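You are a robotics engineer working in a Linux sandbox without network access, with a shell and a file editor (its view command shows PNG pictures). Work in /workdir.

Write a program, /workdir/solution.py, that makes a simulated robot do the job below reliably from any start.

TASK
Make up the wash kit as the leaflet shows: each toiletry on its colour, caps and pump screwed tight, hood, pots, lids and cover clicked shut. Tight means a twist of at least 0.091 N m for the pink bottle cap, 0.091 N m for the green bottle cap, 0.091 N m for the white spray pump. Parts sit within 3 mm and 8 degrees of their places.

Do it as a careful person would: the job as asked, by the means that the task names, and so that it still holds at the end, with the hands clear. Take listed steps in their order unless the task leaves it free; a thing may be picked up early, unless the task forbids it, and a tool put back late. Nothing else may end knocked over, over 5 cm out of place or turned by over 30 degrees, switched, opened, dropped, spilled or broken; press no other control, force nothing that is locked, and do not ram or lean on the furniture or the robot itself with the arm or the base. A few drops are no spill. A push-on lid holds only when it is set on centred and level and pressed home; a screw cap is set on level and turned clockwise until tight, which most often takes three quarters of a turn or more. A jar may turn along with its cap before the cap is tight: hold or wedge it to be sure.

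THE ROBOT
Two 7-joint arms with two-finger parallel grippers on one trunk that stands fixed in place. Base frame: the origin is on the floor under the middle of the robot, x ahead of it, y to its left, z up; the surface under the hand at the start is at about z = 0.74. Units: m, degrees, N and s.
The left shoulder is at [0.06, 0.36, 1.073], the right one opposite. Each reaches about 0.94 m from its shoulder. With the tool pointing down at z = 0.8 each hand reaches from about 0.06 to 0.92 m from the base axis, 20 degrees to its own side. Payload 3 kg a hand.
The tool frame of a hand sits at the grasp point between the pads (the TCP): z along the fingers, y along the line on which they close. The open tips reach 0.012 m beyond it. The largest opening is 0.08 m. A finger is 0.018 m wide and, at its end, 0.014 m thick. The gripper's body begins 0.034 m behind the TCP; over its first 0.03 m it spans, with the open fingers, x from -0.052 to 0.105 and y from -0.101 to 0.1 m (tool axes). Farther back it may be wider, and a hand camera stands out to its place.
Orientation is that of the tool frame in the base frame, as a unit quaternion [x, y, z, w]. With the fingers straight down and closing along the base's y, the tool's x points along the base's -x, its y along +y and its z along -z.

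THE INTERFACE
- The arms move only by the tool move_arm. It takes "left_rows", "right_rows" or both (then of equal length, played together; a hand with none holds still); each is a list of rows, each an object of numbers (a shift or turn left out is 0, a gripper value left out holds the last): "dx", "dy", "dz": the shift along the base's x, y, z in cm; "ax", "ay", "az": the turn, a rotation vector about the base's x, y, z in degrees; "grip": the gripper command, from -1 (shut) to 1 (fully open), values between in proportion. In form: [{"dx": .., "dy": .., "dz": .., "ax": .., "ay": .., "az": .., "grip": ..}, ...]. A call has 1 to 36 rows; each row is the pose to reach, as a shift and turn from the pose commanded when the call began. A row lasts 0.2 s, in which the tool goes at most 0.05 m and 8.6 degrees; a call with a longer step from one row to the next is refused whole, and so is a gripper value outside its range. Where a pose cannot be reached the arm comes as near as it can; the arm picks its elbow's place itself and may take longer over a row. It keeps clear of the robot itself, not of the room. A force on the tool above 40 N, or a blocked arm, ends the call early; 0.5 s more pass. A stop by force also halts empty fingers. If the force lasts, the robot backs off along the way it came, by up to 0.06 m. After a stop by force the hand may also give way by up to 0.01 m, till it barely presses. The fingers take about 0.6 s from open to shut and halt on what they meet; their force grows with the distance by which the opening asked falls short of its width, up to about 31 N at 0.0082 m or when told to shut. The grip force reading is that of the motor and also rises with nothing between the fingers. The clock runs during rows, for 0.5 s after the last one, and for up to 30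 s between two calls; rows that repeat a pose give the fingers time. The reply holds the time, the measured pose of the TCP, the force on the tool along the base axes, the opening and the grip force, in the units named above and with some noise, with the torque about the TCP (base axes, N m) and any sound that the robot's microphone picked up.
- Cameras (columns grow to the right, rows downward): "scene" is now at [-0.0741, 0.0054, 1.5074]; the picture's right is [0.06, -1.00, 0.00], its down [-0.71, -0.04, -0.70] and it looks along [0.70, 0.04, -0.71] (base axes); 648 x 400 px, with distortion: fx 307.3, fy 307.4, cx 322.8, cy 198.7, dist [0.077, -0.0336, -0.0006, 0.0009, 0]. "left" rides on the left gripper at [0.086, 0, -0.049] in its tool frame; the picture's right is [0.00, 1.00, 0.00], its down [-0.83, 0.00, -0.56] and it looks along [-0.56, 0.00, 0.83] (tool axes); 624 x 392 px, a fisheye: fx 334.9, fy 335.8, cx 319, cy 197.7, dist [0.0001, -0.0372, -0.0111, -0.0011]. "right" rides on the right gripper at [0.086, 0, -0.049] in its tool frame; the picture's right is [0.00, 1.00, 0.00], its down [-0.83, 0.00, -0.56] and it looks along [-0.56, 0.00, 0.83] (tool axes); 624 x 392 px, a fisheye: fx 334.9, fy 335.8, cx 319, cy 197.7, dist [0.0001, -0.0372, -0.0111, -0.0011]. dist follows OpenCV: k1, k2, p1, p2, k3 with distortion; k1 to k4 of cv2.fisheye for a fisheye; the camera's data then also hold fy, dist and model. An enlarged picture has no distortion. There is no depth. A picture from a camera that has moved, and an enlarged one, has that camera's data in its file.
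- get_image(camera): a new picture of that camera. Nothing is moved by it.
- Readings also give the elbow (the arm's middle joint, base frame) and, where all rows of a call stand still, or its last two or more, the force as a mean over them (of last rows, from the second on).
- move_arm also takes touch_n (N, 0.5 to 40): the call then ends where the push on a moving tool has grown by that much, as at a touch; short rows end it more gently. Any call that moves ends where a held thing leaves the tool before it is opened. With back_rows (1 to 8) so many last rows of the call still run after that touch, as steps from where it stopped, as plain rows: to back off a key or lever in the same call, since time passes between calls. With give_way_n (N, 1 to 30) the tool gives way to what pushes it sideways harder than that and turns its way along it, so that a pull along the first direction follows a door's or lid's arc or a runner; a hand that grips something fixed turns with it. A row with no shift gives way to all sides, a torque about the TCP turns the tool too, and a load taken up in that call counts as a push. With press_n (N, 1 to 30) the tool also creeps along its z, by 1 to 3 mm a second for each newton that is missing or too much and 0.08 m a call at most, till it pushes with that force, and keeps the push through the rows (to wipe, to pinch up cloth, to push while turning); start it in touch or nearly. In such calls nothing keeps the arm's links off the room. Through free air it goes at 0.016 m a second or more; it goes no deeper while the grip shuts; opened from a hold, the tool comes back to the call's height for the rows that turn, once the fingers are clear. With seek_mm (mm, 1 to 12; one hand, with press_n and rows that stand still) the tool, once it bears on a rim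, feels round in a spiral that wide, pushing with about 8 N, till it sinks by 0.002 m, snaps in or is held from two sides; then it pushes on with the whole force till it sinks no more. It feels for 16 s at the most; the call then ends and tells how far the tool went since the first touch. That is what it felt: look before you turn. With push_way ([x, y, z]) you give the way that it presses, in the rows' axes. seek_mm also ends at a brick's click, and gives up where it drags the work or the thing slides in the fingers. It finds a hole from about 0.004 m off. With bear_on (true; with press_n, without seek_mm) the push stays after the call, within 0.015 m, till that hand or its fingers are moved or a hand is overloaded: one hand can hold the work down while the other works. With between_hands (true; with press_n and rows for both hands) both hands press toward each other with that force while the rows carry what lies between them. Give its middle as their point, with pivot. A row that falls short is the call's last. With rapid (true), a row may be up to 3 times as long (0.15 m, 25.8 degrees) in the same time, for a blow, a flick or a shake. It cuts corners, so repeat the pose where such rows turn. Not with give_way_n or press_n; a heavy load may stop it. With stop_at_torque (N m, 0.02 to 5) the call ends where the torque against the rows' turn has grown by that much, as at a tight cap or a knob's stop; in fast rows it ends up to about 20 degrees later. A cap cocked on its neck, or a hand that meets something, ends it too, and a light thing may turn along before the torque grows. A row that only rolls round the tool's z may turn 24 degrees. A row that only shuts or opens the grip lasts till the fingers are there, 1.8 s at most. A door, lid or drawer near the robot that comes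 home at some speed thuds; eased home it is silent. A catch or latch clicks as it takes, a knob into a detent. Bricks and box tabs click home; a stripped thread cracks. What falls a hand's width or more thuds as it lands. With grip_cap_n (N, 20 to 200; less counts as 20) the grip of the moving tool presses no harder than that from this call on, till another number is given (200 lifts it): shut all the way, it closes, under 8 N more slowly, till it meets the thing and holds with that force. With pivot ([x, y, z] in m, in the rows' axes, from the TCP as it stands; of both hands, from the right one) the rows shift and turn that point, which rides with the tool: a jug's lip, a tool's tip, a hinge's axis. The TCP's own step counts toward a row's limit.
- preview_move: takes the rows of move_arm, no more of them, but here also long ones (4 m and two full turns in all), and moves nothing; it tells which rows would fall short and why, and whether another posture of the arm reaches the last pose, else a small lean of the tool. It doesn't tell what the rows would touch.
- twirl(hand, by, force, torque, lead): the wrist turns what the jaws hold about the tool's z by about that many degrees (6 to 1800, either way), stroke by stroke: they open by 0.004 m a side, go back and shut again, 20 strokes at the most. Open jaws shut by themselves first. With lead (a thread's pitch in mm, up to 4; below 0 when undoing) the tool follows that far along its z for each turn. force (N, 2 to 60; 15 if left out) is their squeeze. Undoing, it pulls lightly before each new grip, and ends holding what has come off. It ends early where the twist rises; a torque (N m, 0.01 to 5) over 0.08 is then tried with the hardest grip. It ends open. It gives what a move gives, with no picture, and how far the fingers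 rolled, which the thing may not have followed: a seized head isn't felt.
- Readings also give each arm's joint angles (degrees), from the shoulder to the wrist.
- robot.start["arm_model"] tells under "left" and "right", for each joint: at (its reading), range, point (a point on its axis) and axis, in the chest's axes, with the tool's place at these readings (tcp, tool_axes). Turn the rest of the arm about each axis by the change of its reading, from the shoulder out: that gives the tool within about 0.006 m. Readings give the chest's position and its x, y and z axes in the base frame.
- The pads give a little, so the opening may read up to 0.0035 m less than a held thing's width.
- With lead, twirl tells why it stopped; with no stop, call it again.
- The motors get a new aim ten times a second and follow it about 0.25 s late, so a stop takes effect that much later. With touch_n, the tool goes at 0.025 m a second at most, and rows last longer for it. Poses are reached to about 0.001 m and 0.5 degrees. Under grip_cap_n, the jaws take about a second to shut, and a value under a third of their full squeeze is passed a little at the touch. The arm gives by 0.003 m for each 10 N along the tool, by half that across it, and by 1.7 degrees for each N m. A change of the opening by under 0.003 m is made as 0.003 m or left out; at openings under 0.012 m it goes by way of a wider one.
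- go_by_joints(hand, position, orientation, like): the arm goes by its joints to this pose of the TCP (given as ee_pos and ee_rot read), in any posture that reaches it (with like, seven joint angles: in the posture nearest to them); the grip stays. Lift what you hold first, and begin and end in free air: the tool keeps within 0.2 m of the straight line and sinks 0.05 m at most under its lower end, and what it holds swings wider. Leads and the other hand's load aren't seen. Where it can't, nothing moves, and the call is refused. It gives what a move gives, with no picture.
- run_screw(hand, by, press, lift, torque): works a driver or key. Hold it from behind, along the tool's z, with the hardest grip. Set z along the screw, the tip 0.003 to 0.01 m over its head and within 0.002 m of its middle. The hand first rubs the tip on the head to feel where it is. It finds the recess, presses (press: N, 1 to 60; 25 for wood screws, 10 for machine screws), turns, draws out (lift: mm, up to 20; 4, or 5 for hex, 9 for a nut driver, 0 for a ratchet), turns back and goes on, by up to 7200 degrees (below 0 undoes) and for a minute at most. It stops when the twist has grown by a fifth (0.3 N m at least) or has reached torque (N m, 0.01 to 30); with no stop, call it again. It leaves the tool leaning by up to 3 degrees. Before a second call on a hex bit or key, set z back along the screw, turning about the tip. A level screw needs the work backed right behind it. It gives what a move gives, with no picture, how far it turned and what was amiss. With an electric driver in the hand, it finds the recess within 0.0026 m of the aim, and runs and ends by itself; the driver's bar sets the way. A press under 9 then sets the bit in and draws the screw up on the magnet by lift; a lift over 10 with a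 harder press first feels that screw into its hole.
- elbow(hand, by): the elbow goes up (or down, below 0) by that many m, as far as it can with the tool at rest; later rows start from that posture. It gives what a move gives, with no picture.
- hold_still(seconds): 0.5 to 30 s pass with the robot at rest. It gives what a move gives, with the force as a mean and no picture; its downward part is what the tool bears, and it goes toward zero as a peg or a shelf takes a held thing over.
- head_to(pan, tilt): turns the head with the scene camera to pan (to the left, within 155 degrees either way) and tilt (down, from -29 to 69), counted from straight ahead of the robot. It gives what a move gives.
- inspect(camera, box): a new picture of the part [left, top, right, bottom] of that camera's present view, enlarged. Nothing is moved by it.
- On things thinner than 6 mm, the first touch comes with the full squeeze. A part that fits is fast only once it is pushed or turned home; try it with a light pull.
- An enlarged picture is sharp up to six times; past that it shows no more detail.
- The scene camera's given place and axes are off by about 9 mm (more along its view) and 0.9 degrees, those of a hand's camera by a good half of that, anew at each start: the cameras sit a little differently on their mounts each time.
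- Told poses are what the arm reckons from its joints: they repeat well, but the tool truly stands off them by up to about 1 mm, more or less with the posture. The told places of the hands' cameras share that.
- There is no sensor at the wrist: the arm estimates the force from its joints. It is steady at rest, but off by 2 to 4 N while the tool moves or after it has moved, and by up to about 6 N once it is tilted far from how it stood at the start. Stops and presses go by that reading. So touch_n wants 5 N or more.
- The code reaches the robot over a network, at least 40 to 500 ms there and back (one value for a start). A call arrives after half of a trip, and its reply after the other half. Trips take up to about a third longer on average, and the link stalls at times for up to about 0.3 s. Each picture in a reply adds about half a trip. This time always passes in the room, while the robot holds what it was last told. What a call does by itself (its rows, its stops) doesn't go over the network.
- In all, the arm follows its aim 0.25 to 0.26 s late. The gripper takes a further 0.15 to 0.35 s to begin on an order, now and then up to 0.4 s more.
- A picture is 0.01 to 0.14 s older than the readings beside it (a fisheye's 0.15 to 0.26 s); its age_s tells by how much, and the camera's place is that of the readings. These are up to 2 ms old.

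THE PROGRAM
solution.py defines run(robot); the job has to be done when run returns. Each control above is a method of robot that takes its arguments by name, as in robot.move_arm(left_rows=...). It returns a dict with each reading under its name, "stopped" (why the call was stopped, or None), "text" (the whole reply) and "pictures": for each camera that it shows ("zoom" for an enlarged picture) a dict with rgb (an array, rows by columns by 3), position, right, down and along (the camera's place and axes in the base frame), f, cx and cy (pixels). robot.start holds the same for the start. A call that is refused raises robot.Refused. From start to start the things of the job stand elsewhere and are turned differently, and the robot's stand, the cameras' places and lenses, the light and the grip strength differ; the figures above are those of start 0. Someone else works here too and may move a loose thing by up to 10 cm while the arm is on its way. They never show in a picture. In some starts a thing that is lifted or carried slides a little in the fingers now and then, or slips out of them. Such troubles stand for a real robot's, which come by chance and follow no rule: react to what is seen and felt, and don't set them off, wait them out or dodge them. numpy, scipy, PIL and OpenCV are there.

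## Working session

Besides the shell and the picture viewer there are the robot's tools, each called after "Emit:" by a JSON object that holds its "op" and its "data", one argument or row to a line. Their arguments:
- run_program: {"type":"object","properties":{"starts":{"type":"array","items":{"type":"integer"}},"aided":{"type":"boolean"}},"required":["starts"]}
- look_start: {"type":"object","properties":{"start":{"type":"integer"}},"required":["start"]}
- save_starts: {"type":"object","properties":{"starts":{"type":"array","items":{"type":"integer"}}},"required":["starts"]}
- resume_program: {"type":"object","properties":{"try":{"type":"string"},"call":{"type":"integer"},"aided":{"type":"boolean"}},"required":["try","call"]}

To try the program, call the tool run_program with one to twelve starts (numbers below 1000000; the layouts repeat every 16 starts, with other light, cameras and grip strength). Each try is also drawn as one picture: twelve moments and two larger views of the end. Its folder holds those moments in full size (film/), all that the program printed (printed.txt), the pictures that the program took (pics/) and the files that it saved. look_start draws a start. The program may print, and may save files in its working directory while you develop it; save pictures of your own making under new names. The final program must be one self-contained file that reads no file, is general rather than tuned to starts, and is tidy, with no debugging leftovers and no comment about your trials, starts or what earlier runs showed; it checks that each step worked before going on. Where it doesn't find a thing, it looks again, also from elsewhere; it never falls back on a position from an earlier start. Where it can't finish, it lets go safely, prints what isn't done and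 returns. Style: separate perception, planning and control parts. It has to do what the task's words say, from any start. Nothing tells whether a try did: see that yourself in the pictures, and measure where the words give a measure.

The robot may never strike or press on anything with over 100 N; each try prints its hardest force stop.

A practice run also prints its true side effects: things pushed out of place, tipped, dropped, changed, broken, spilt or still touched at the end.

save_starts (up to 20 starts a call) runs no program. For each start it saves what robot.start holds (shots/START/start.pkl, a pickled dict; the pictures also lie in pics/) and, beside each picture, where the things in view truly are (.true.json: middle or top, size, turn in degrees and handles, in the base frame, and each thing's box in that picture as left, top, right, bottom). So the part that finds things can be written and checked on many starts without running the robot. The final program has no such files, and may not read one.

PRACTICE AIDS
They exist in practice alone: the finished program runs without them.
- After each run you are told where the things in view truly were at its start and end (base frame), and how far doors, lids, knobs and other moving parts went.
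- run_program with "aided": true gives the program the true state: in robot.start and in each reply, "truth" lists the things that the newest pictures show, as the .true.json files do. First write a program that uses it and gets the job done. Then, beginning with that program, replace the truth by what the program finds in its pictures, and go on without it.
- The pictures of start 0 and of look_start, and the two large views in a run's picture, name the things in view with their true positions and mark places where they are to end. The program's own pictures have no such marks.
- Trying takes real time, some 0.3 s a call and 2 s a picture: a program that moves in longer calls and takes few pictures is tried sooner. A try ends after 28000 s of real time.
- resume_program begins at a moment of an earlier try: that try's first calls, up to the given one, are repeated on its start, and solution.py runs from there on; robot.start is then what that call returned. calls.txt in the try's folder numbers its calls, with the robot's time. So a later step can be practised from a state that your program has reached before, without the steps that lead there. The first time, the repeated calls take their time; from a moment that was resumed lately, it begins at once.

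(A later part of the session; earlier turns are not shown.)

```bash
cd /workdir; sed -n 401,800p src/4_control.py
```

```text
    def sight(self, arm, view, name, shift=10.0, span=5.0):
        """Fits a thing near its known pose, and notes the pose if the picture bears it out."""
        shape, guess = SHAPES[name], self.world.standing(name, arm.table)
        hidden_by = [self.world.cloud("cover", *[name] * (name != "case"), *[arm.grasp.name] if arm.grasp else []), arm.in_view()]
        sighting = fit_shape([view], shape, guess, standing(shape, shift), span, np.vstack(hidden_by))
        if offset(sighting.pose, guess) > span / 2:
            sighting = fit_shape([view], shape, righted(sighting.pose, shape.middle[2]), standing(shape, shift), span, np.vstack(hidden_by))
        note("  saw", name, sighting.pose, sighting.support, "moved", (sighting.pose - guess)[:3, 3], wrap(yaw_of(sighting.pose) - yaw_of(guess)),
             view=view, sighting=sighting, name=name, pose=sighting.pose)
        if sighting.support > SURE:
            self.world.put(name, righted(sighting.pose, shape.middle[2]))
        return sighting

    def measure(self, arm, *names):
        """Finds the exact poses of things that stand together, from close by."""
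        if self.world.has_fallen(names[0]):
            self.check_fallen(arm, names[0])
            return self.view_of(arm, names)
        for swing in (0, 60, -60):
            view = self.view_of(arm, names, swing)
            lost = [name for name in names[::-1] if self.sight(arm, view, name).support <= SURE]
            if not lost:
                return view
        raise Missing(lost[0])

    def check_fallen(self, arm, name):
        """Finds how a part lies that has fallen, and where the case is if it may have been touched."""
        if self.world.gap_to_case(name) < 40:
            self.measure(arm, "case")
        if not self.examine(arm, name):
            raise Missing(name)

    def lie_of(self, arm, name):
        """How a lid lies that has been let go above its seat."""
        for swing in (0, 60, -60):
            view = self.view_of(arm, [name], swing, 15)
            clutter = np.vstack([self.world.cloud("cover", *self.world.stack(name)), arm.in_view()])
            sighting = Sighting(raised(self.world.seat(name), 5), 0)
            for span in (7, 3):
                sighting = fit_shape([view], SHAPES[name], sighting.pose, (5, 5, 5, 3, 3, 8), span, clutter)
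            note("  lies", name, sighting.support, inverse(self.world.seat(name)) @ sighting.pose, tilt_of(sighting.pose), view=view, sighting=sighting)
            if sighting.support > SURE:
                return sighting.pose
        raise Missing(name)

    def read_label(self, arm, name, view):
        """Finds which way a bottle faces, from more sides if need be."""
        for swing in (-100, 100, 180, None):
            pose = self.world.poses[name]
            yaw = label_yaw(view, pose, np.vstack([self.world.cloud(*self.world.stack(name)), arm.in_view()]))
            note("  label", name, yaw, name=name, pose=None if yaw is None else upright(*pose[:3, 3], yaw))
            if yaw is not None:
                return self.world.put(name, upright(*pose[:3, 3], yaw))
            if swing is not None:
                view = self.view_of(arm, [name], swing)

    def glance(self, arm, name, about=None):
        """Makes sure, from where the hand is, that a thing has not been moved."""
        if self.world.has_fallen(name):
            return
        points = apply(self.world.poses[name], SHAPES[name].corners) if about is None else rectangle(about[2], 45, 45, about)
        sighting = self.sight(arm, arm.look(surroundings(points, 10)), name, 0.7, 3)
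        if sighting.edges and sighting.support < (0.3 if arm.grasp else SURE):
            raise Missing(name)

    def watch_hold(self, arm):
        """Looks at what the hand holds: how it sits when it has just been taken, and later whether it has slid."""
        grasp, shape = arm.grasp, SHAPES[arm.grasp.name]
        view = arm.look(surroundings(apply(arm.pose @ grasp.taken, shape.corners), 10))
        tool = view.told @ inverse(arm.camera.told_mount)
        fingers, pads = apply(tool, finger_points(max(arm.width, 12))), upright(*apply(tool, (0, 0, TIP / 2)), heading_of(tool))
        if grasp.first_look is None:
            clutter = np.vstack([fingers, self.world.cloud(grasp.name, "cover")])
            sighting = fit_shape([view], shape, tool @ grasp.taken, GRIPPED, 3, clutter, pads)
            note("  in hand", grasp.name, sighting.support, apply(inverse(tool) @ sighting.pose, shape.middle) - apply(grasp.taken, shape.middle), turn_between(tool @ grasp.taken, sighting.pose), view=view, sighting=sighting)
            if sighting.support > SURE:
                grasp.taken = grasp.pose = inverse(tool) @ sighting.pose
                arm.centres.append(apply(grasp.taken, shape.middle)[1])
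            grasp.first_look = inverse(tool) @ fit_shape([view], shape, tool @ grasp.taken, SLIDING, 2, fingers, pads).pose
            note(arm=arm, held=grasp.name, first=True)
            return
        still, slid = (fit_shape([view], shape, tool @ grasp.first_look, sigma, span, fingers, pads) for sigma, span in ((STILL, 0.5), (SLIDING, 7)))
        shift = apply(slid.pose, shape.middle) - apply(tool @ grasp.first_look, shape.middle)
        note(arm=arm, held=grasp.name)
        note("  carried", grasp.name, still.support, slid.support, shift, turn_between(tool @ grasp.first_look, slid.pose), view=view, sighting=slid)
        if slid.support > max(0.45, still.support + 0.15) and np.linalg.norm(shift) > 1.5 and shape not in DIVIDERS:
            note("  SLID")
            grasp.pose = inverse(tool) @ slid.pose @ inverse(grasp.first_look) @ grasp.taken


STROKE, SCREW_TWIST, THREAD, TURN_PER_MM, ASKEW = 240, 0.2, 5.5, 130, 3.0
PUSHES = (8, 14, 19, 23, 27, 30)
NUDGES = ((0, 0), (0, 0), (1.2, 0), (-1.2, 0), (0, 1.2), (0, -1.2))


class Handler:
    """Takes, carries, fits and fastens things."""

    def __init__(self, crew, lookout):
        self.crew, self.lookout, self.world = crew, lookout, crew.world

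    def transfers(self, arm, name, goal, holds, symmetry, along=(), most=1):
        obstacles = self.crew.obstacles(arm, *self.world.stack(name), *along)
        return plan_transfers(arm.reach, obstacles, self.world.poses[name], goal, symmetry, holds, most)

    def agreed(self, arm, name, goal, holds, symmetry, along):
        """The best transfer that the arm itself agrees to, if there is one."""
        for _, way in self.transfers(arm, name, goal, holds, symmetry, along, 6):
            take, put = (pose @ upright(yaw=spin) @ way.grasp for pose, spin in zip((self.world.poses[name], goal), way.spins))
            if arm.can_reach(take, put):
                note("  plan", name, arm.side, _, "take", angles_of(take), "put", angles_of(put), "at", way.grasp[:3, 3], "drop", way.hold.drop)
                return way

    def unhindered(self, name, ends, plan):
        """What a plan comes to. Where there is none, it finds the fewest loose parts without which there would be."""
        way = plan([])
        if way:
            return way
        gaps = {part: min(offset(self.world.poses[part], end) for end in ends) for part in self.world.loose() if part != name}
        parts = sorted((part for part in gaps if gaps[part] < 260), key=gaps.get)
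        if not plan(parts):
            raise Blocked(name)
        for part in parts[::-1]:
            if plan([other for other in parts if other != part]):
                parts.remove(part)
        raise Blocked(name, parts, [footprint(SHAPES[name], end) + HAND_ROOM for end in ends])

    def choose(self, arm, name, goal, holds, symmetry, along=()):
        return self.unhindered(name, (self.world.poses[name], goal), lambda parts: self.agreed(arm, name, goal, holds, symmetry, [*along, *parts]))

    def take(self, arm, name, way, mark=None):
        """Comes down on a thing and closes the fingers on it. mark: what shows where it is, if not itself."""
        def source():
            return self.world.poses[name] @ upright(yaw=way.spins[0])

        self.crew.travel(arm, raised(source() @ arm.centred(way.grasp), 25), way.hold.width + way.hold.play)
        self.lookout.glance(arm, mark or name)
        arm.move(raised(source() @ arm.centred(way.grasp), 12), speed=100)
        self.close_on(arm, name, way, source())

    def close_on(self, arm, name, way, source):
        """Feels the last of the way to a thing, closes the fingers, and notes how it sits in them."""
        hold, grasp = way.hold, arm.centred(way.grasp)
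        tool = source @ grasp
        deepest = raised(tool, -hold.grope)
        if arm.feel(deepest, speed=25, force=8) and arm.feel(deepest, force=8) and distance(arm.pose, tool) > 2.5:
            note("  met", (arm.pose - tool)[:3, 3], arm=arm)
            raise Trouble(f"the fingers met something beside the {name}")
        error = apply(inverse(tool), arm.pose[:3, 3])
        arm.grip(hold.width - hold.squeeze)
        note("  took", name, "error", error, arm.squeeze, arm=arm)
        if not hold.width - 3.5 < arm.width < hold.width + 2.5 or arm.squeeze < 4:
            arm.grip(hold.width + hold.play)
            raise Trouble(f"the fingers did not close on the {name}")
        in_hand = upright(-error[0], 0, -error[2]) @ inverse(grasp)
        arm.grasp = Grasp(name, hold, source, arm.width, in_hand, in_hand)

    def let_go(self, arm):
        hold, arm.grasp = arm.grasp.hold, None
        arm.grip(max(hold.width + hold.release, arm.width + 4))

    def nearest_arms(self, name):
        return sorted(self.crew.arms, key=lambda arm: -arm.reach.sign * self.world.poses[name][1, 3])

    def turning(self, name, without):
        """A way to turn a fallen part towards upright, or else to lay it where that can be done: (arm, transfer, goal)."""
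        world, shape, pose = self.world, SHAPES[name], self.world.poses[name]
        for direct, arm in itertools.product((True, False), self.nearest_arms(name)):
            obstacles = self.crew.obstacles(arm, name, *without)
            spots = free_spots(arm.reach, shape, world.standing(name, arm.table), world.footprints(name).values(), 5)
            seats = [world.seat(name)] if shape is PUMP else spots
            for way, goal in (plan_righting(arm.reach, obstacles, shape, pose, seats) if direct
                              else plan_laying(arm.reach, obstacles, shape, pose, spots, seats)):
                if self.crew.use(arm).can_reach(pose @ way.grasp, raised(goal, way.hold.drop) @ way.grasp):
                    note("  righting" if direct else "  laying", name, arm.side, "take", angles_of(pose @ way.grasp), "put", angles_of(goal @ way.grasp), "tilts", tilt_of(pose), tilt_of(goal), way.grasp[:3, 3], goal, way.hold.drop)
                    return arm, way, goal

    def turn_over(self, name):
        """Brings a fallen part a step nearer to standing. The pump cannot stand, so it goes into its bottle."""
        if SHAPES[name] is PUMP:
            self.lookout.measure(self.crew.busy, FITTINGS[name].base)
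        arm, way, goal = self.unhindered(name, [self.world.poses[name]], lambda parts: self.turning(name, parts))
        entry, rest = (FITTINGS[name].entry, FITTINGS[name].rest) if SHAPES[name] is PUMP and tilt_of(goal) < 1 else (0, 2)
        self.relay(self.crew.use(arm), name, way, goal, entry, rest)

    def relay(self, arm, name, way, goal, entry=0.0, rest=2.0):
        """Takes a part that lies anyhow and puts it down in another pose."""
        self.take(arm, name, way)
        self.carry(arm, goal, entry + way.hold.drop)
        self.lower(arm, goal, max(entry, way.hold.drop), rest, way.hold.drop)
        self.let_go(arm)
        self.world.poses[name], self.world.bases[name] = goal, FALLEN

    def lift_out(self, name):
        """Lifts a part that the fingers cannot get round out into the open, if enough of it stands out. Tells whether it did."""
        world, shape, pose = self.world, SHAPES[name], self.world.poses[name]
        for arm in self.nearest_arms(name):
            spots = free_spots(arm.reach, shape, pose, world.footprints(name).values())
            for way, goal in itertools.islice(plan_lifting(arm.reach, self.crew.obstacles(arm, name), shape, pose, spots), 12):
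                if self.crew.use(arm).can_reach(pose @ way.grasp, raised(goal, way.hold.drop) @ way.grasp):
                    note("  lifting", name, arm.side, "take", angles_of(pose @ way.grasp), "put", angles_of(goal @ way.grasp), tilt_of(pose), way.grasp[:3, 3], goal, way.hold.width, way.hold.grope, way.hold.drop)
                    self.relay(arm, name, way, goal)
                    return True

    def passing(self, name, without):
        """A way to pass a divider that lies flat from hand to hand and to stand it up: (giver, pinch, meeting, taker, transfer, goal)."""
        shape, pose, use = SHAPES[name], self.world.poses[name], self.crew.use
        for giver, taker in itertools.permutations(self.nearest_arms(name)):
            obstacles = self.crew.obstacles(taker, name, *without)
            spots = free_spots(taker.reach, shape, upright(*MEETING[:2], taker.table, 90), self.world.footprints(name, *without).values())
            for pinch, meeting, way in plan_handover(giver.reach, taker.reach, obstacles, shape, pose):
                goal = next(setting_down(taker.reach, obstacles, spots, way, meeting @ way.grasp), None)
                if (goal is not None and use(giver).can_reach(pose @ pinch.grasp, meeting @ pinch.grasp)
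                        and use(taker).can_reach(meeting @ way.grasp, goal @ way.grasp)):
                    note("  passing", giver.side, "pinch", angles_of(pose @ pinch.grasp), angles_of(meeting @ pinch.grasp), pinch.grasp[:3, 3],
                         "taker", angles_of(meeting @ way.grasp), way.grasp[:3, 3], goal)
                    return giver, pinch, meeting, taker, way, goal

    def hand_over(self, name):
        """Picks up a divider that lies flat by its edges, takes it by its faces with the other hand, and stands it on the table."""
        giver, pinch, meeting, taker, way, goal = self.unhindered(name, [self.world.poses[name]], lambda parts: self.passing(name, parts))
        self.take(self.crew.use(giver), name, pinch)
        self.crew.travel(giver, meeting @ inverse(giver.grasp.pose))
        held = giver.pose @ giver.grasp.pose
        far, near = (held @ upright(z=back) @ taker.centred(way.grasp) for back in (200, 20))
        try:
            self.crew.fly(taker, far)
            taker.move(far, near, speed=60, opening=way.hold.width + way.hold.play + 6)
            self.close_on(taker, name, way, held)
            self.let_go(giver)
            taker.grasp.source, self.crew.busy = goal, taker
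        finally:
            empty = giver if self.crew.busy is taker else taker
            empty.move(empty.aim @ upright(z=-150), speed=60)
            self.crew.park(empty)
        self.put_back(taker)

    def draw_clear(self, name):
        """Draws a part out into the open with the fingertips, unless it would take the case along."""
        world, pose = self.world, self.world.poses[name]
        sunk = world.gap_to_case(name) < -30 and apply(pose, SHAPES[name].middle)[2] < world.poses["case"][2, 3] + RIM
        for arm in [] if sunk else self.nearest_arms(name):
            for start, end in plan_drawing(arm.reach, self.crew.obstacles(arm, name), SHAPES[name], pose, world.footprints(name).values()):
                if self.crew.use(arm).can_reach(start, end):
                    self.crew.travel(arm, raised(start, 18), 0)
                    arm.feel(raised(start, -12), force=5)
                    depth = arm.pose[2, 3] - start[2, 3] - 2.5
                    note("  drawing", name, angles_of(start), (end - start)[:2, 3], depth, arm=arm)
                    arm.move(raised(start, depth), raised(end, depth), speed=25)
                    note("  drawn", arm=arm)
                    arm.move(raised(end, 10), speed=25)
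                    world.poses[name], world.bases[name] = end @ inverse(start) @ pose, FALLEN
                    return self.lookout.look_over(arm, start, end)
        raise Trouble(f"there is no way to get at the {name}")

    def drag(self, arm, name, goal, holds, along=()):
        """Slides a thing over the table."""
        self.take(arm, name, self.choose(arm, name, goal, holds, 360, along))
        tool = goal @ inverse(arm.grasp.pose)
        arm.move(raised(tool, arm.aim[2, 3] - tool[2, 3]), speed=50)
        self.let_go(arm)

    def shift(self, arm, name, step, spin):
        """Lifts a packed stack by one of its parts, just off the floor, and sets it down moved and turned by so much."""
        def goal():
            return upright(*step) @ self.world.poses[name] @ upright(yaw=spin)

        holds = [replace(hold, turns=hold.turns if SHAPES[name].period else ANY_TURN) for hold in HOLDS[SHAPES[name]]]
        self.take(arm, name, self.choose(arm, name, goal(), holds, 360))
        tool = goal() @ inverse(arm.grasp.pose)
        arm.move(raised(arm.aim, 2), raised(tool, 2), speed=60)
        arm.settle(raised(tool, 2), 0.45, 0)
        arm.feel(raised(tool, -0.5))
        note("  shifted", (arm.pose - tool)[:3, 3], arm=arm)
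        self.world.put(name, goal())
        self.let_go(arm)

    def carry(self, arm, goal, entry):
        """Brings what has just been taken over a pose."""
        self.lookout.watch_hold(arm)
        self.crew.travel(arm, raised(goal, entry + 20) @ inverse(arm.grasp.pose))
        self.lookout.watch_hold(arm)

    def lower(self, arm, goal, entry, rest=0.0, drop=0.0):
        """Lowers what is held to a pose. Where it lands on an edge, it tries again a little to each side."""
        arm.clicked = False
        for nudge in NUDGES:
            aimed = upright(*nudge) @ goal
            tool = aimed @ inverse(arm.grasp.pose)
            path = [pose @ inverse(arm.grasp.pose) for pose in way_in(SHAPES[arm.grasp.name], aimed, entry)]
            arm.move(path[0], speed=80)
            arm.settle(path[0])
            note("  over", (arm.pose - path[0])[:3, 3], turn_between(path[0], arm.pose))
            arm.feel(*path[1:], raised(tool, drop or -3))
            note("  lowered", (arm.pose - tool)[:3, 3], turn_between(tool, arm.pose), arm=arm)
            if arm.pose[2, 3] - tool[2, 3] > max(rest, drop) + 1.5:
                arm.feel(raised(tool, drop)) if drop else arm.bear([tool] * 6, 9)
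                note("  urged", (arm.pose - tool)[:3, 3], arm=arm)
            if arm.pose[2, 3] - tool[2, 3] < max(rest, drop) + 2:
                return tool
            arm.move(raised(arm.pose, 4), speed=40)
        raise Trouble(f"the {arm.grasp.name} does not go in")

    def push(self, arm, tool, forces):
        """Pushes down ever harder, until something clicks."""
        for force in forces:
            if not arm.clicked:
                arm.bear([tool] * 6, force)
                note("  pressed", force, (arm.pose - tool)[:3, 3], arm=arm)
        arm.ease(tool)

    def rub(self, arm, start, end, radius):
        """Draws a lid that lies askew along under a light push, and then round in a spiral, so that it drops into place."""
        arm.bear([start] * 2 + arm.reach.between(start, end, np.linspace(0, 1, 8)), 5)
        if arm.pose[2, 3] - end[2, 3] > 1:
            circles = [radius * min(1, 3 * s, 6 - 6 * s) * turn("z", 900 * s)[:2, 0] for s in np.linspace(0, 1, 34)]
            arm.bear([upright(*shift) @ end for shift in circles] + [end] * 2, 5)
        note("  rubbed", (arm.pose - end)[:3, 3], arm=arm)

    def press_home(self, arm, name, lying, forces):
        """Presses on the top of a part with the fingertips. Tells whether it clicked."""
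        seat, top, arm.clicked = self.world.seat(name), upright(z=SHAPES[name].height), False
        askew = wrap(yaw_of(lying) - yaw_of(seat), SHAPES[name].period) if SHAPES[name].period else 0
        start, opening = upright(*(lying @ top)[:3, 3], yaw_of(seat) + askew), 22 * name.endswith(" pot")
        for tool in plan_push(arm.reach, self.crew.obstacles(arm, *self.world.stack(name)), (seat @ top)[:3, 3], opening):
            if arm.can_reach(tool):
                note("  push", angles_of(tool))
                home = arm.centred(tool)
                tool = start @ inverse(seat @ top) @ home
                self.crew.travel(arm, raised(tool, 18), opening)
                arm.feel(raised(tool, home[2, 3] - tool[2, 3] - 2))
                note("  touched", (arm.pose - home)[:3, 3], arm=arm)
                for radius in (0, 2.5, 4):
                    if radius:
                        self.rub(arm, tool, home, radius)
                        tool = home
                    if arm.pose[2, 3] - home[2, 3] < ASKEW:
                        self.push(arm, tool, forces)
                    if arm.clicked or arm.pose[2, 3] - home[2, 3] < (0.5 if forces is PUSHES else 1.5):
                        return arm.clicked
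                arm.ease(tool)
                raise Trouble(f"the {name} does not go home")
        raise Trouble(f"there is no way to press the {name}")

    def screw(self, arm, goal, turned=0.0):
        """Turns what is held clockwise under a push that keeps the bottle still, until the twist rises twice running."""
        height = inverse(arm.grasp.taken)[2, 3]
        axis = apply(arm.grasp.taken, (0, 0, height))

        def tool(heading):
            return make_pose(goal[:3, 3] + (0, 0, height), attitude(heading)) @ upright(*-axis)

        middle = arm.reach.bearing(goal[:3, 3]) - 45 * arm.reach.sign
        heading, stops = arm.reach.unwound(arm.pose)[0], 0
        straight = arm.grasp.pose is arm.grasp.taken
        while stops < (2 if turned > 620 else 4) and turned < 1200:
            if heading < middle - STROKE / 2 + 30 or not straight:
                arm.ease(tool(heading) if straight else arm.pose)
                arm.grip(arm.grasp.hold.width + 9)
                level = raised(tool(heading), max(0, THREAD - turned / TURN_PER_MM))
                arm.move(level)
                heading, straight = middle + STROKE / 2, True
                arm.move(raised(tool(heading), level[2, 3] - tool(heading)[2, 3]))
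                arm.grip(0)
            push = 20 if turned < 900 else 30
            arm.bear([tool(heading)] * 4, push)
            arm.bear([tool(h) for h in np.arange(heading - 7, middle - STROKE / 2, -7)], push, stop_at_torque=SCREW_TWIST)
            advance = heading - arm.reach.unwound(arm.pose)[0]
            stops = bool(arm.stopped) * (1 + stops * (advance < 25))
            heading, turned = heading - advance, turned + advance
            note("  turned", turned, stops, (arm.pose - tool(heading))[:3, 3], arm=arm)
        above = arm.pose[2, 3] - tool(heading)[2, 3]
        arm.ease(tool(heading))
        if above > 2.5:
            raise Trouble(f"the {arm.grasp.name} does not screw down")

    def put_back(self, arm):
        """Returns what the hand holds to where it was taken from, unless it is in the kit already."""
        if self.world.is_packed(arm.grasp.name):
            arm.ease(arm.pose)
            return self.let_go(arm)
        tool = arm.grasp.source @ inverse(arm.grasp.pose)
        if offset(arm.pose, tool) > 8:
            over = raised(tool, 80 if SHAPES[arm.grasp.name] is PUMP else 35)
            self.crew.travel(arm, over, doubt=30)
            arm.settle(over)
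        arm.feel(raised(tool, -2), speed=20)
        if SHAPES[arm.grasp.name] in DIVIDERS:
            arm.bear([tool] * 6, 10)
            arm.ease(tool)
        if self.world.has_fallen(arm.grasp.name):
            self.world.poses[arm.grasp.name] = arm.grasp.source
        self.let_go(arm)
```

```bash
cd /workdir; cat src/5_job.py
```

```text
# ======================================================================================
# The job
# ======================================================================================

class Job:
    def __init__(self, robot):
        self.world = World()
        self.crew = Crew(robot, self.world)
        self.lookout = Lookout(self.crew)
        self.handler = Handler(self.crew, self.lookout)
        self.rack_home, self.fastened, self.done, self.amiss, self.shifting = None, set(), [], {}, set()

    def persist(self, action, *arguments, attempts=8):
        """Does something; after trouble it frees the hand, finds what has gone astray, and tries again."""
        last = None
        for _ in range(attempts):
            try:
                if last:
                    self.recover(last)
                return action(*arguments)
            except Trouble as trouble:
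                note("TROUBLE", trouble, arm=self.crew.busy)
                last = trouble
        raise last

    def recover(self, trouble):
        world, arm, name = self.world, self.crew.busy, getattr(trouble, "name", None)
        if arm.grasp and isinstance(trouble, Missing) and name == arm.grasp.name:
            fallen = raised(arm.pose @ arm.grasp.pose, arm.table - (arm.pose @ arm.grasp.pose)[2, 3])
            self.handler.let_go(arm)
            if world.is_packed(name):
                return
            world.poses[name] = fallen
        elif arm.grasp:
            self.handler.put_back(arm)
        if isinstance(trouble, Missing):
            self.lookout.search("case" if name in self.done else name)
        elif isinstance(trouble, Blocked):
            self.make_way(name, trouble.parts, trouble.room)

    def make_way(self, name, parts, room):
        """Moves the parts that hinder the taking of one, or else that one itself. The cover is the last to be moved."""
        world, awkward = self.world, "cover" in parts or not parts
        low = world.has_fallen(name) or name in world.loose() and SHAPES[name].height < 30
        if awkward and name in set(world.loose()) - self.shifting:
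            return self.clear_away(name, [])
        if parts and not (awkward and world.has_fallen(name)):
            try:
                for part in parts:
                    self.clear_away(part, room)
                return
            except Trouble:
                if self.crew.busy.grasp or not low:
                    raise
        if low and not self.handler.lift_out(name):
            if world.is_askew_on_seat(name):
                self.handler.press_home(self.crew.busy, name, world.poses[name], PUSHES[:1])
            else:
                self.handler.draw_clear(name)

    def clear_away(self, name, keep_free):
        """Sets a part aside, unless that is what has led here."""
        if name not in self.shifting:
            self.shifting.add(name)
            try:
                self.persist(self.set_aside, name, keep_free, attempts=4)
            finally:
                self.shifting.remove(name)

    def set_aside(self, name, keep_free):
        """Moves a loose part to a free spot in easy reach."""
        world, shape = self.world, SHAPES[name]
        self.stand_up(name)
        self.lookout.look_over(self.crew.arm_for(world.poses[name][1, 3]), world.poses[name], world.poses[name])
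        arm = self.crew.arm_for(world.poses[name][1, 3])
        self.lookout.measure(arm, name)
        spots = free_spots(arm.reach, shape, world.standing(name, arm.table), [*world.footprints(name).values(), *keep_free])
        spots = [spot for spot in spots if offset(spot, world.poses[name]) > 20]
        if not spots:
            raise Trouble(f"there is no free spot for the {name}")
        goal = next((spot for spot in spots if self.handler.transfers(arm, name, spot, table_holds(shape), shape.symmetry)), spots[0])
        way = self.handler.choose(arm, name, goal, table_holds(shape), shape.symmetry)
        note("set aside", name, world.poses[name], goal)
        self.handler.take(arm, name, way)
        goal = goal @ upright(yaw=way.spins[1])
        self.handler.carry(arm, goal, 0)
        self.handler.lower(arm, goal, 0)
        self.handler.let_go(arm)
        world.poses[name], world.bases[name] = goal, None

    def stand_up(self, name):
        """Sets a part that has fallen over on its foot again."""
        for _ in range(6):
            if self.world.has_fallen(name):
                self.lookout.check_fallen(self.crew.arm_for(self.world.poses[name][1, 3]), name)
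            if not self.world.is_lying(name):
                return
            self.handler.hand_over(name) if SHAPES[name] in DIVIDERS else self.handler.turn_over(name)
        raise Trouble(f"the {name} does not stay upright")

    def arrange(self):
        """Brings the case, and the long divider on its rack, within easy reach."""
        world, left = self.world, self.crew.left
        self.rack_home = world.poses["rack"]
        drawn = rack_goal(left.reach, self.rack_home, Obstacles(world.scenery, left.table))
        prints = world.footprints("case")
        loose = {name: prints[name] for name in world.loose() if name != "cover"}
        fixed = [prints["cover"], prints["stand"], prints["rack"]]
        goal = case_goal([arm.reach for arm in self.crew.arms], world.poses["case"], fixed, loose.values(), footprint(RACK, drawn))
        sweeps = [footprint(CASE, world.poses["case"], goal), footprint(RACK, self.rack_home, drawn)]
        note("arrange: case", world.poses["case"], "->", goal, "rack pull", offset(drawn, self.rack_home))
        for name, print_ in loose.items():
            if min(floor_gap(print_, sweep) for sweep in sweeps) < 8:
                self.clear_away(name, sweeps)
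        if goal is not world.poses["case"]:
            self.persist(self.move_case, goal)
        self.persist(self.move_rack, drawn)

    def move_case(self, goal):
        arm = self.crew.use(self.crew.left)
        self.lookout.measure(arm, "case")
        self.handler.drag(arm, "case", goal, WALL_HOLDS)
        self.world.put("case", goal)

    def move_rack(self, goal):
        """Draws the rack along by the divider that is nearest."""
        world = self.world
        if offset(goal, world.poses["rack"]) > 1:
            arm = self.crew.use(self.crew.left)
            nearest = min(world.riders("rack"), key=lambda name: apply(inverse(goal), world.poses[name][:3, 3])[1])
            self.lookout.measure(arm, nearest)
            end = goal @ inverse(world.poses["rack"]) @ world.poses[nearest]
            self.handler.drag(arm, nearest, end, RACK_HOLDS, world.riders("rack"))
            world.put("rack", goal)

    def pick_arm(self, name):
        """The arm that takes a part to its seat most easily."""
        def effort(arm):
            ways = self.handler.transfers(arm, name, self.world.aim(name), HOLDS[SHAPES[name]], SHAPES[name].symmetry)
            return ways[0][0] + (arm is not self.crew.busy) if ways else 1000 - arm.reach.sign * self.world.poses[name][1, 3]

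        return self.crew.use(min(self.crew.arms, key=effort))

    def mount(self, name):
        """Finds a part and what marks its seat, takes it there and fastens it."""
        world, handler, fitting, shape = self.world, self.handler, FITTINGS[name], SHAPES[name]
        mark = fitting.mark or fitting.base
        self.lookout.look_over(self.pick_arm(name), world.poses[name], world.seat(name))
        arm = self.pick_arm(name)
        self.lookout.measure(arm, mark)
        view = self.lookout.measure(arm, name)
        if world.is_lying(name):
            raise Trouble(f"the {name} has fallen over")
        if "bottle" in name:
            self.lookout.read_label(arm, name, view)
        way = handler.choose(arm, name, world.aim(name), HOLDS[shape], shape.symmetry)
        handler.take(arm, name, way)
        handler.carry(arm, world.aim(name) @ upright(yaw=way.spins[1]), fitting.entry)
        self.lookout.glance(arm, mark, world.seat(name)[:3, 3] if mark == "case" else None)
        goal = world.aim(name) @ upright(yaw=way.spins[1])
        try:
            tool = handler.lower(arm, goal, fitting.entry, fitting.rest, way.hold.drop)
        except Trouble as trouble:
            if not way.hold.drop or not isinstance(trouble, Missing) and not fitting.fastening:
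                raise
        world.poses[name], world.bases[name] = world.seat(name), fitting.base
        if fitting.fastening == "screw":
            handler.screw(arm, goal)
        elif fitting.fastening and not way.hold.drop:
            handler.push(arm, tool, PUSHES if fitting.fastening == "click" else PUSHES[:1])
        handler.let_go(arm)
        if arm.clicked or fitting.fastening not in ("click", "press"):
            self.fastened.add(name)

    def screw_down(self, name):
        """Screws tight a part that has been let go on its bottle."""
        world, arm, fitting = self.world, self.crew.use(self.crew.right), FITTINGS[name]
        self.lookout.measure(arm, fitting.base)
        sighting = self.lookout.examine(arm, name)
        if not (sighting and world.is_packed(name)):
            raise Missing(name)
        above = np.clip(sighting.pose[2, 3] - world.seat(name)[2, 3], 0, THREAD)
        world.poses[name] = raised(world.seat(name), above)
        self.handler.take(arm, name, self.handler.choose(arm, name, world.seat(name), HOLDS[SHAPES[name]], 0), fitting.base)
        world.poses[name] = world.seat(name)
        self.handler.screw(arm, world.seat(name), (THREAD - above) * TURN_PER_MM)
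        self.handler.let_go(arm)

    def press_down(self, name):
        """Presses home a part that has been let go on its seat."""
        arm, fitting = self.crew.busy, FITTINGS[name]
        clicks = fitting.fastening in ("click", "press")
        self.lookout.measure(arm, fitting.mark or name)
        lying = self.lookout.lie_of(arm, name) if fitting.mark else self.world.seat(name)
        clicked = self.handler.press_home(arm, name, lying, PUSHES if clicks else PUSHES[:1])
        self.amiss[name] = clicks and not clicked

    def true_up(self, name):
        """Looks whether a part is on its place, and moves it there with its stack if it is not."""
        world, arm, handle = self.world, self.crew.busy, FITTINGS[name].handle
        foot = world.foot(name)
        for tries_left in range(3)[::-1]:
            view = self.lookout.measure(arm, name, "case")
            if "bottle" in foot and handle:
                self.lookout.read_label(arm, foot, view)
            pose, symmetry = world.poses[foot], SHAPES[foot].symmetry
            wanted = world.seat(foot) @ (ROOM_FOR_SOAP_LID if name == "purple pot" else np.eye(4))
            askew = wrap(yaw_of(pose) - yaw_of(wanted), symmetry) if symmetry else 0.0
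            note("  CHECK", name, (inverse(wanted) @ pose)[:2, 3], askew)
            self.amiss[foot] = name != "purple pot" and (offset(pose, wanted) > 3 or abs(askew) > 8)
            if not (handle and tries_left) or offset(pose, wanted) < (0.8 if name == "purple pot" else 1.3) and abs(askew) < 3.5:
                break
            self.handler.shift(arm, handle, (wanted - pose)[:2, 3], -askew)

    def check_slots(self, name):
        """Makes sure that both ends of a divider are down in their slots."""
        self.lookout.measure(self.crew.busy, "case")
        if not self.lookout.examine(self.crew.busy, name):
            raise Missing(name)
        if not self.world.is_packed(name):
            raise Trouble(f"the {name} is not in its slots")

    def pack(self, name):
        """Puts a part in its place. The rack goes back while there is still a divider to draw it by."""
        if self.world.riders("rack") == [name] and offset(self.world.poses["rack"], self.rack_home) > 10:
            self.move_rack(self.rack_home)
        self.stand_up(name)
        if not self.world.is_packed(name):
            self.mount(name)
        if SHAPES[name] in DIVIDERS:
            self.check_slots(name)
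        else:
            if FITTINGS[name].rest and name not in self.fastened:
                self.screw_down(name) if FITTINGS[name].fastening == "screw" else self.press_down(name)
                self.fastened.add(name)
            self.true_up(name)
        self.done.append(name)

    def pack_all(self, names):
        """Packs the parts of a step of the leaflet. One that cannot be had yet is tried again after the others."""
        waiting = []
        for name in names:
            try:
                self.persist(self.pack, name)
            except Trouble:
                if self.crew.busy.grasp or name == names[-1] and not waiting:
                    raise
                waiting.append(name)
        for name in waiting:
            self.persist(self.pack, name)

    def review(self):
        """Looks over the tall parts, which the cover has to pass."""
        for name in ("pink cap", "green cap", "hood", "tube"):
            self.persist(self.true_up, name)

    def steps(self):
        packing = [(self.pack_all, names) for names in LEAFLET]
        return [(self.lookout.survey,), (self.arrange,), *packing[:-1], (self.review,), packing[-1]]

    def withdraw(self):
        """Frees the hand that worked last, and takes it clear."""
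        arm = self.crew.busy
        if arm.grasp:
            self.handler.put_back(arm)
        arm.move(raised(arm.aim, 60), speed=100)
        self.crew.park(arm)


def run(robot):
    job = Job(robot)
    for steps in (job.steps(), [(job.withdraw,)]):
        try:
            for step, *arguments in steps:
                step(*arguments)
        except Exception as trouble:
            print(f"Stopped: {trouble}.")
    left = [name for name in FITTINGS if name not in job.done or job.amiss.get(name)]
    print(f"Not done: {', '.join(left)}." if left else "The wash kit is made up.")
```

```bash
cd /workdir; ls runs | tail -8; grep -n -i "righting\|blocked\|TROUBLE" runs/050_start71/log.txt | cut -c1-330 | head -40; ls runs/050_start71
```

```text
047_start66
048_start66
049_start66
050_start69
050_start70
050_start71
050_start72
050_start73
95:#113 TROUBLE the long divider is not where it was | w12.2 f[-0.7 -0.4 1.3] 
223:#241 TROUBLE the second short divider is not where it was | w12.2 f[-1.1 0.2 -0.3] 
306:#333 TROUBLE the pink bottle is not where it was | w28.1 f[-1.1 0.9 -1.1] 
331:#353   righting pink bottle left take [-15.9 17.4 0.0] put [-150.9 -72.0 0.0] tilts 89.39 0.00 [0.0 9.2 43.7] (730.0 160.0 739.3 y119.1) 0
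336:      stopped #362 stopped in row 3 (left hand): the arm was blocked (forearm on something outside); the commanded pose is now the measured one
337:#362 TROUBLE the left hand was stopped: stopped in row 3 (left hand): the arm was blocked (forearm on something outside); the commanded pose is now the measured one | w38.9 f[1.1 1.3 -4.2] 
350:#376   righting pink bottle left take [-15.8 17.3 -0.0] put [-150.8 -72.0 0.0] tilts 89.34 0.00 [0.0 9.2 43.7] (730.0 160.0 739.3 y119.2) 0
355:      stopped #385 stopped in row 2 (left hand): the arm was blocked (forearm on something outside); the commanded pose is now the measured one
356:#385 TROUBLE the left hand was stopped: stopped in row 2 (left hand): the arm was blocked (forearm on something outside); the commanded pose is now the measured one | w38.9 f[1.9 1.8 -3.2] 
369:#402   righting pink bottle left take [-16.3 17.3 0.0] put [-151.3 -72.0 0.0] tilts 89.33 0.00 [0.0 7.6 48.5] (730.0 160.0 739.3 y118.7) 0
376:      stopped #411 stopped in row 3 (left hand): the arm was blocked (forearm on something outside); the commanded pose is now the measured one
377:#411 TROUBLE the left hand was stopped: stopped in row 3 (left hand): the arm was blocked (forearm on something outside); the commanded pose is now the measured one | w39.3 f[1.1 2.0 -2.8] 
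390:#426   righting pink bottle left take [-16.4 17.0 0.0] put [-151.4 -72.0 -0.0] tilts 89.04 0.00 [0.0 9.2 43.7] (730.0 160.0 739.3 y118.6) 0
394:      stopped #432 stopped in row 36 (left hand): the arm was blocked (forearm on something outside); the commanded pose is now the measured one
395:#432 TROUBLE the left hand was stopped: stopped in row 36 (left hand): the arm was blocked (forearm on something outside); the commanded pose is now the measured one | w38.9 f[-0.7 1.2 -3.3] 
408:#445   righting pink bottle left take [-16.6 16.8 0.0] put [-151.6 -72.0 0.0] tilts 88.82 0.00 [0.0 9.2 43.7] (730.0 160.0 739.3 y118.4) 0
412:      stopped #452 stopped in row 2 (left hand): the arm was blocked (forearm on something outside); the commanded pose is now the measured one
413:#452 TROUBLE the left hand was stopped: stopped in row 2 (left hand): the arm was blocked (forearm on something outside); the commanded pose is now the measured one | w38.9 f[1.1 2.2 -4.4] 
426:#465   righting pink bottle left take [-16.1 17.3 0.0] put [-151.1 -72.0 -0.0] tilts 89.32 0.00 [0.0 9.2 43.7] (730.0 160.0 739.3 y118.9) 0
432:      stopped #474 stopped in row 3 (left hand): the arm was blocked (forearm on something outside); the commanded pose is now the measured one
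433:#474 TROUBLE the left hand was stopped: stopped in row 3 (left hand): the arm was blocked (forearm on something outside); the commanded pose is now the measured one | w38.9 f[1.6 2.4 -4.9] 
446:#489   righting pink bottle left take [-15.9 17.1 0.0] put [-150.9 -72.0 0.0] tilts 89.13 0.00 [0.0 9.2 43.7] (730.0 160.0 739.3 y119.1) 0
452:      stopped #498 stopped in row 3 (left hand): the arm was blocked (forearm on something outside); the commanded pose is now the measured one
453:#498 TROUBLE the left hand was stopped: stopped in row 3 (left hand): the arm was blocked (forearm on something outside); the commanded pose is now the measured one | w38.9 f[2.2 1.5 -3.0] 
484:    raise Trouble(f"the {self.side} hand was stopped: {self.stopped}")
485:<run_path>.Trouble: the left hand was stopped: stopped in row 3 (left hand): the arm was blocked (forearm on something outside); the commanded pose is now the measured one
calls.txt
ck01.pkl
ck02.pkl
ck03.pkl
ck04.pkl
ck20.pkl
film
film.png
fit0064.jpg
fit0066.jpg
fit0069.jpg
fit0073.jpg
fit0075.jpg
fit0081c.jpg
fit0084c.jpg
fit0091.jpg
fit0094.jpg
fit0101.jpg
fit0103c.jpg
fit0105.jpg
fit0108.jpg
fit0112.jpg
fit0116.jpg
fit0118.jpg
fit0124.jpg
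fit0126c.jpg
fit0132.jpg
fit0159.jpg
fit0161.jpg
fit0163c.jpg
fit0165.jpg
fit0168.jpg
fit0172.jpg
fit0174.jpg
fit0175c.jpg
fit0182c.jpg
fit0188.jpg
fit0191.jpg
fit0193c.jpg
fit0195.jpg
fit0198.jpg
fit0202.jpg
fit0204.jpg
fit0205c.jpg
fit0211c.jpg
fit0217.jpg
fit0219.jpg
fit0222.jpg
fit0229.jpg
fit0231c.jpg
fit0233.jpg
fit0236.jpg
fit0240.jpg
fit0245.jpg
fit0247.jpg
fit0254.jpg
fit0256c.jpg
fit0262.jpg
fit0289.jpg
fit0291.jpg
fit0293c.jpg
fit0295.jpg
fit0298.jpg
fit0302.jpg
fit0304.jpg
fit0305c.jpg
fit0312c.jpg
fit0318.jpg
fit0321.jpg
fit0323c.jpg
fit0325.jpg
fit0328.jpg
fit0332.jpg
fit0336.jpg
fit0338.jpg
fit0344.jpg
fit0346c.jpg
fit0352.jpg
fit0358.jpg
fit0361.jpg
fit0369c.jpg
fit0375.jpg
fit0381.jpg
fit0384.jpg
fit0395c.jpg
fit0401.jpg
fit0407.jpg
fit0410.jpg
fit0419c.jpg
fit0425.jpg
fit0431.jpg
fit0438c.jpg
fit0444.jpg
fit0450.jpg
fit0458c.jpg
fit0464.jpg
fit0470.jpg
fit0473.jpg
fit0482c.jpg
fit0488.jpg
fit0494.jpg
fit0497.jpg
log.txt
pics
printed.txt
solution.py
```

```bash
cd /workdir; grep -n -i "option\|identified\|TROUBLE\|LOST\|DROP\|search" runs/050_start72/log.txt | cut -c1-260 | tail -60
```

```text
199:#211     option 0.78 0.78 (550.0 -210.7 739.7 y89.8) 0.68 [None]
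200:#211     option 0.78 0.78 (550.0 -210.7 739.7 y89.9) 0.67 [None]
201:#211     option 0.78 0.78 (550.0 -210.7 739.6 y89.9) 0.73 [None]
202:#211   identified first short divider (550.1 -210.7 739.6 y-90.2) 0.79 None ERR [1.1 0.3] -0
213:#219   plan first short divider left 1.78 take [-90.2 -0.0 0.0] put [-13.8 -0.0 0.0] at [-15.0 0.0 21.0] drop 0.00
227:#240     option 1.05 1.05 (687.0 -4.4 743.2 y-13.9) 1.62 ['case']
228:#240     option 0.97 0.97 (687.0 -4.4 743.2 y-13.8) 1.66 []
229:#240     option 0.92 0.92 (686.9 -4.4 743.2 y-13.8) 1.83 ['case']
230:#240     option 0.91 0.91 (686.6 -4.3 743.2 y-13.7) 1.90 ['case']
231:#240   identified first short divider (686.2 -4.3 743.1 y-14.0) 1.05 case ERR [0.2 -0.3] 0
234:#243   plan second short divider left 2.15 take [-88.8 15.0 0.0] put [-88.8 15.0 0.0] at [0.3 0.0 22.9] drop 0.00
250:#257   plan second short divider left 3.02 take [-88.8 -0.0 0.0] put [-14.0 -0.0 0.0] at [-30.0 0.0 21.0] drop 0.00
254:DROP second short divider row 17/23 at (688.3 -6.7 777.2 y-21.7) gap to case -69
255:#264 TROUBLE the second short divider is not where it was | w12.0 f[0.8 1.0 -0.7] 
256:#268   search second short divider
257:#270   search second short divider
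259:#272   search second short divider
261:#274   search second short divider
263:#276   search second short divider
265:#278   search second short divider
267:#280   search second short divider
269:#282   search second short divider
271:#284   search second short divider
273:#286   search second short divider
275:#286     option 0.90 0.90 (756.9 -341.4 741.2 y75.6) 21.47 ['fallen']
276:#286     option 0.68 0.68 (771.3 -285.5 741.5 y75.6) 21.24 ['fallen']
277:#286     option 0.67 0.67 (772.1 -283.5 741.0 y75.5) 21.09 ['fallen']
278:#286   identified second short divider (756.9 -341.4 741.2 y75.6) 0.90 fallen ERR [69.4 -321.7] 90
283:#292     option 0.76 0.76 (757.1 -343.8 739.2 y75.5) 18.35 ['fallen']
284:#292     option 0.76 0.76 (757.1 -343.9 739.2 y75.5) 18.34 ['fallen']
285:#292     option 0.76 0.76 (757.1 -343.8 739.2 y75.5) 18.34 ['fallen']
286:#292     option 0.72 0.72 (758.7 -338.1 739.1 y75.7) 18.45 ['fallen']
287:#292   identified second short divider (757.1 -343.8 739.2 y75.5) 0.76 fallen ERR [70.1 -324.1] 90
292:#298     option 0.65 0.65 (757.3 -340.9 740.1 y75.1) 25.47 ['fallen']
293:#298   identified second short divider (757.3 -340.9 740.1 y75.1) 0.65 fallen ERR [69.3 -320.8] 89
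294:#298 TROUBLE there is no way to take the second short divider | w11.0 f[1.5 0.4 -0.6] 
295:#298 TROUBLE there is no way to get at the second short divider | w11.0 f[1.5 0.4 -0.6] 
300:#304     option 0.74 0.74 (757.0 -343.9 739.3 y75.6) 19.80 ['fallen']
301:#304     option 0.74 0.74 (757.4 -343.9 738.7 y75.9) 19.74 ['fallen']
302:#304     option 0.74 0.74 (757.0 -343.9 739.3 y75.6) 19.81 ['fallen']
303:#304   identified second short divider (757.0 -343.9 739.3 y75.6) 0.74 fallen ERR [69.9 -324.2] 90
316:#314     option 0.65 0.65 (760.9 -329.5 739.5 y75.1) 25.16 ['fallen']
317:#314   identified second short divider (760.9 -329.5 739.5 y75.1) 0.65 fallen ERR [73.0 -309.4] 89
318:#316 TROUBLE the second short divider has fallen over | w11.0 f[2.2 0.2 -0.9] 
323:#322     option 0.85 0.85 (752.4 -312.3 753.5 y78.4) 119.32 ['fallen']
324:#322     option 0.85 0.85 (752.4 -312.2 753.5 y-102.1) 119.32 ['fallen']
325:#322     option 0.85 0.85 (753.4 -309.4 753.0 y78.6) 118.65 ['fallen']
326:#322     option 0.84 0.84 (752.3 -309.4 754.2 y-101.5) 118.97 ['fallen']
327:#322   identified second short divider (752.4 -312.3 753.5 y78.4) 0.85 fallen ERR [76.5 -295.2] -88
328:#322 TROUBLE there is no way to take the second short divider | w11.0 f[2.3 2.0 -0.3] 
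329:#322 TROUBLE there is no way to get at the second short divider | w11.0 f[2.3 2.0 -0.3] 
334:#328     option 0.87 0.87 (751.6 -331.9 756.9 y73.9) 154.63 ['fallen']
335:#328     option 0.61 0.61 (761.4 -326.7 739.8 y75.1) 25.36 ['fallen']
336:#328   identified second short divider (751.6 -331.9 756.9 y73.9) 0.87 fallen ERR [71.6 -314.0] 88
337:#328 TROUBLE there is no way to take the second short divider | w11.0 f[2.0 1.3 -0.8] 
338:#328 TROUBLE there is no way to get at the second short divider | w11.0 f[2.0 1.3 -0.8] 
352:    self.make_way(name, trouble.parts, trouble.room)
358:    raise Trouble(f"there is no way to get at the {name}")
359:<run_path>.Trouble: there is no way to get at the second short divider
361:LOST ['second short divider']
```

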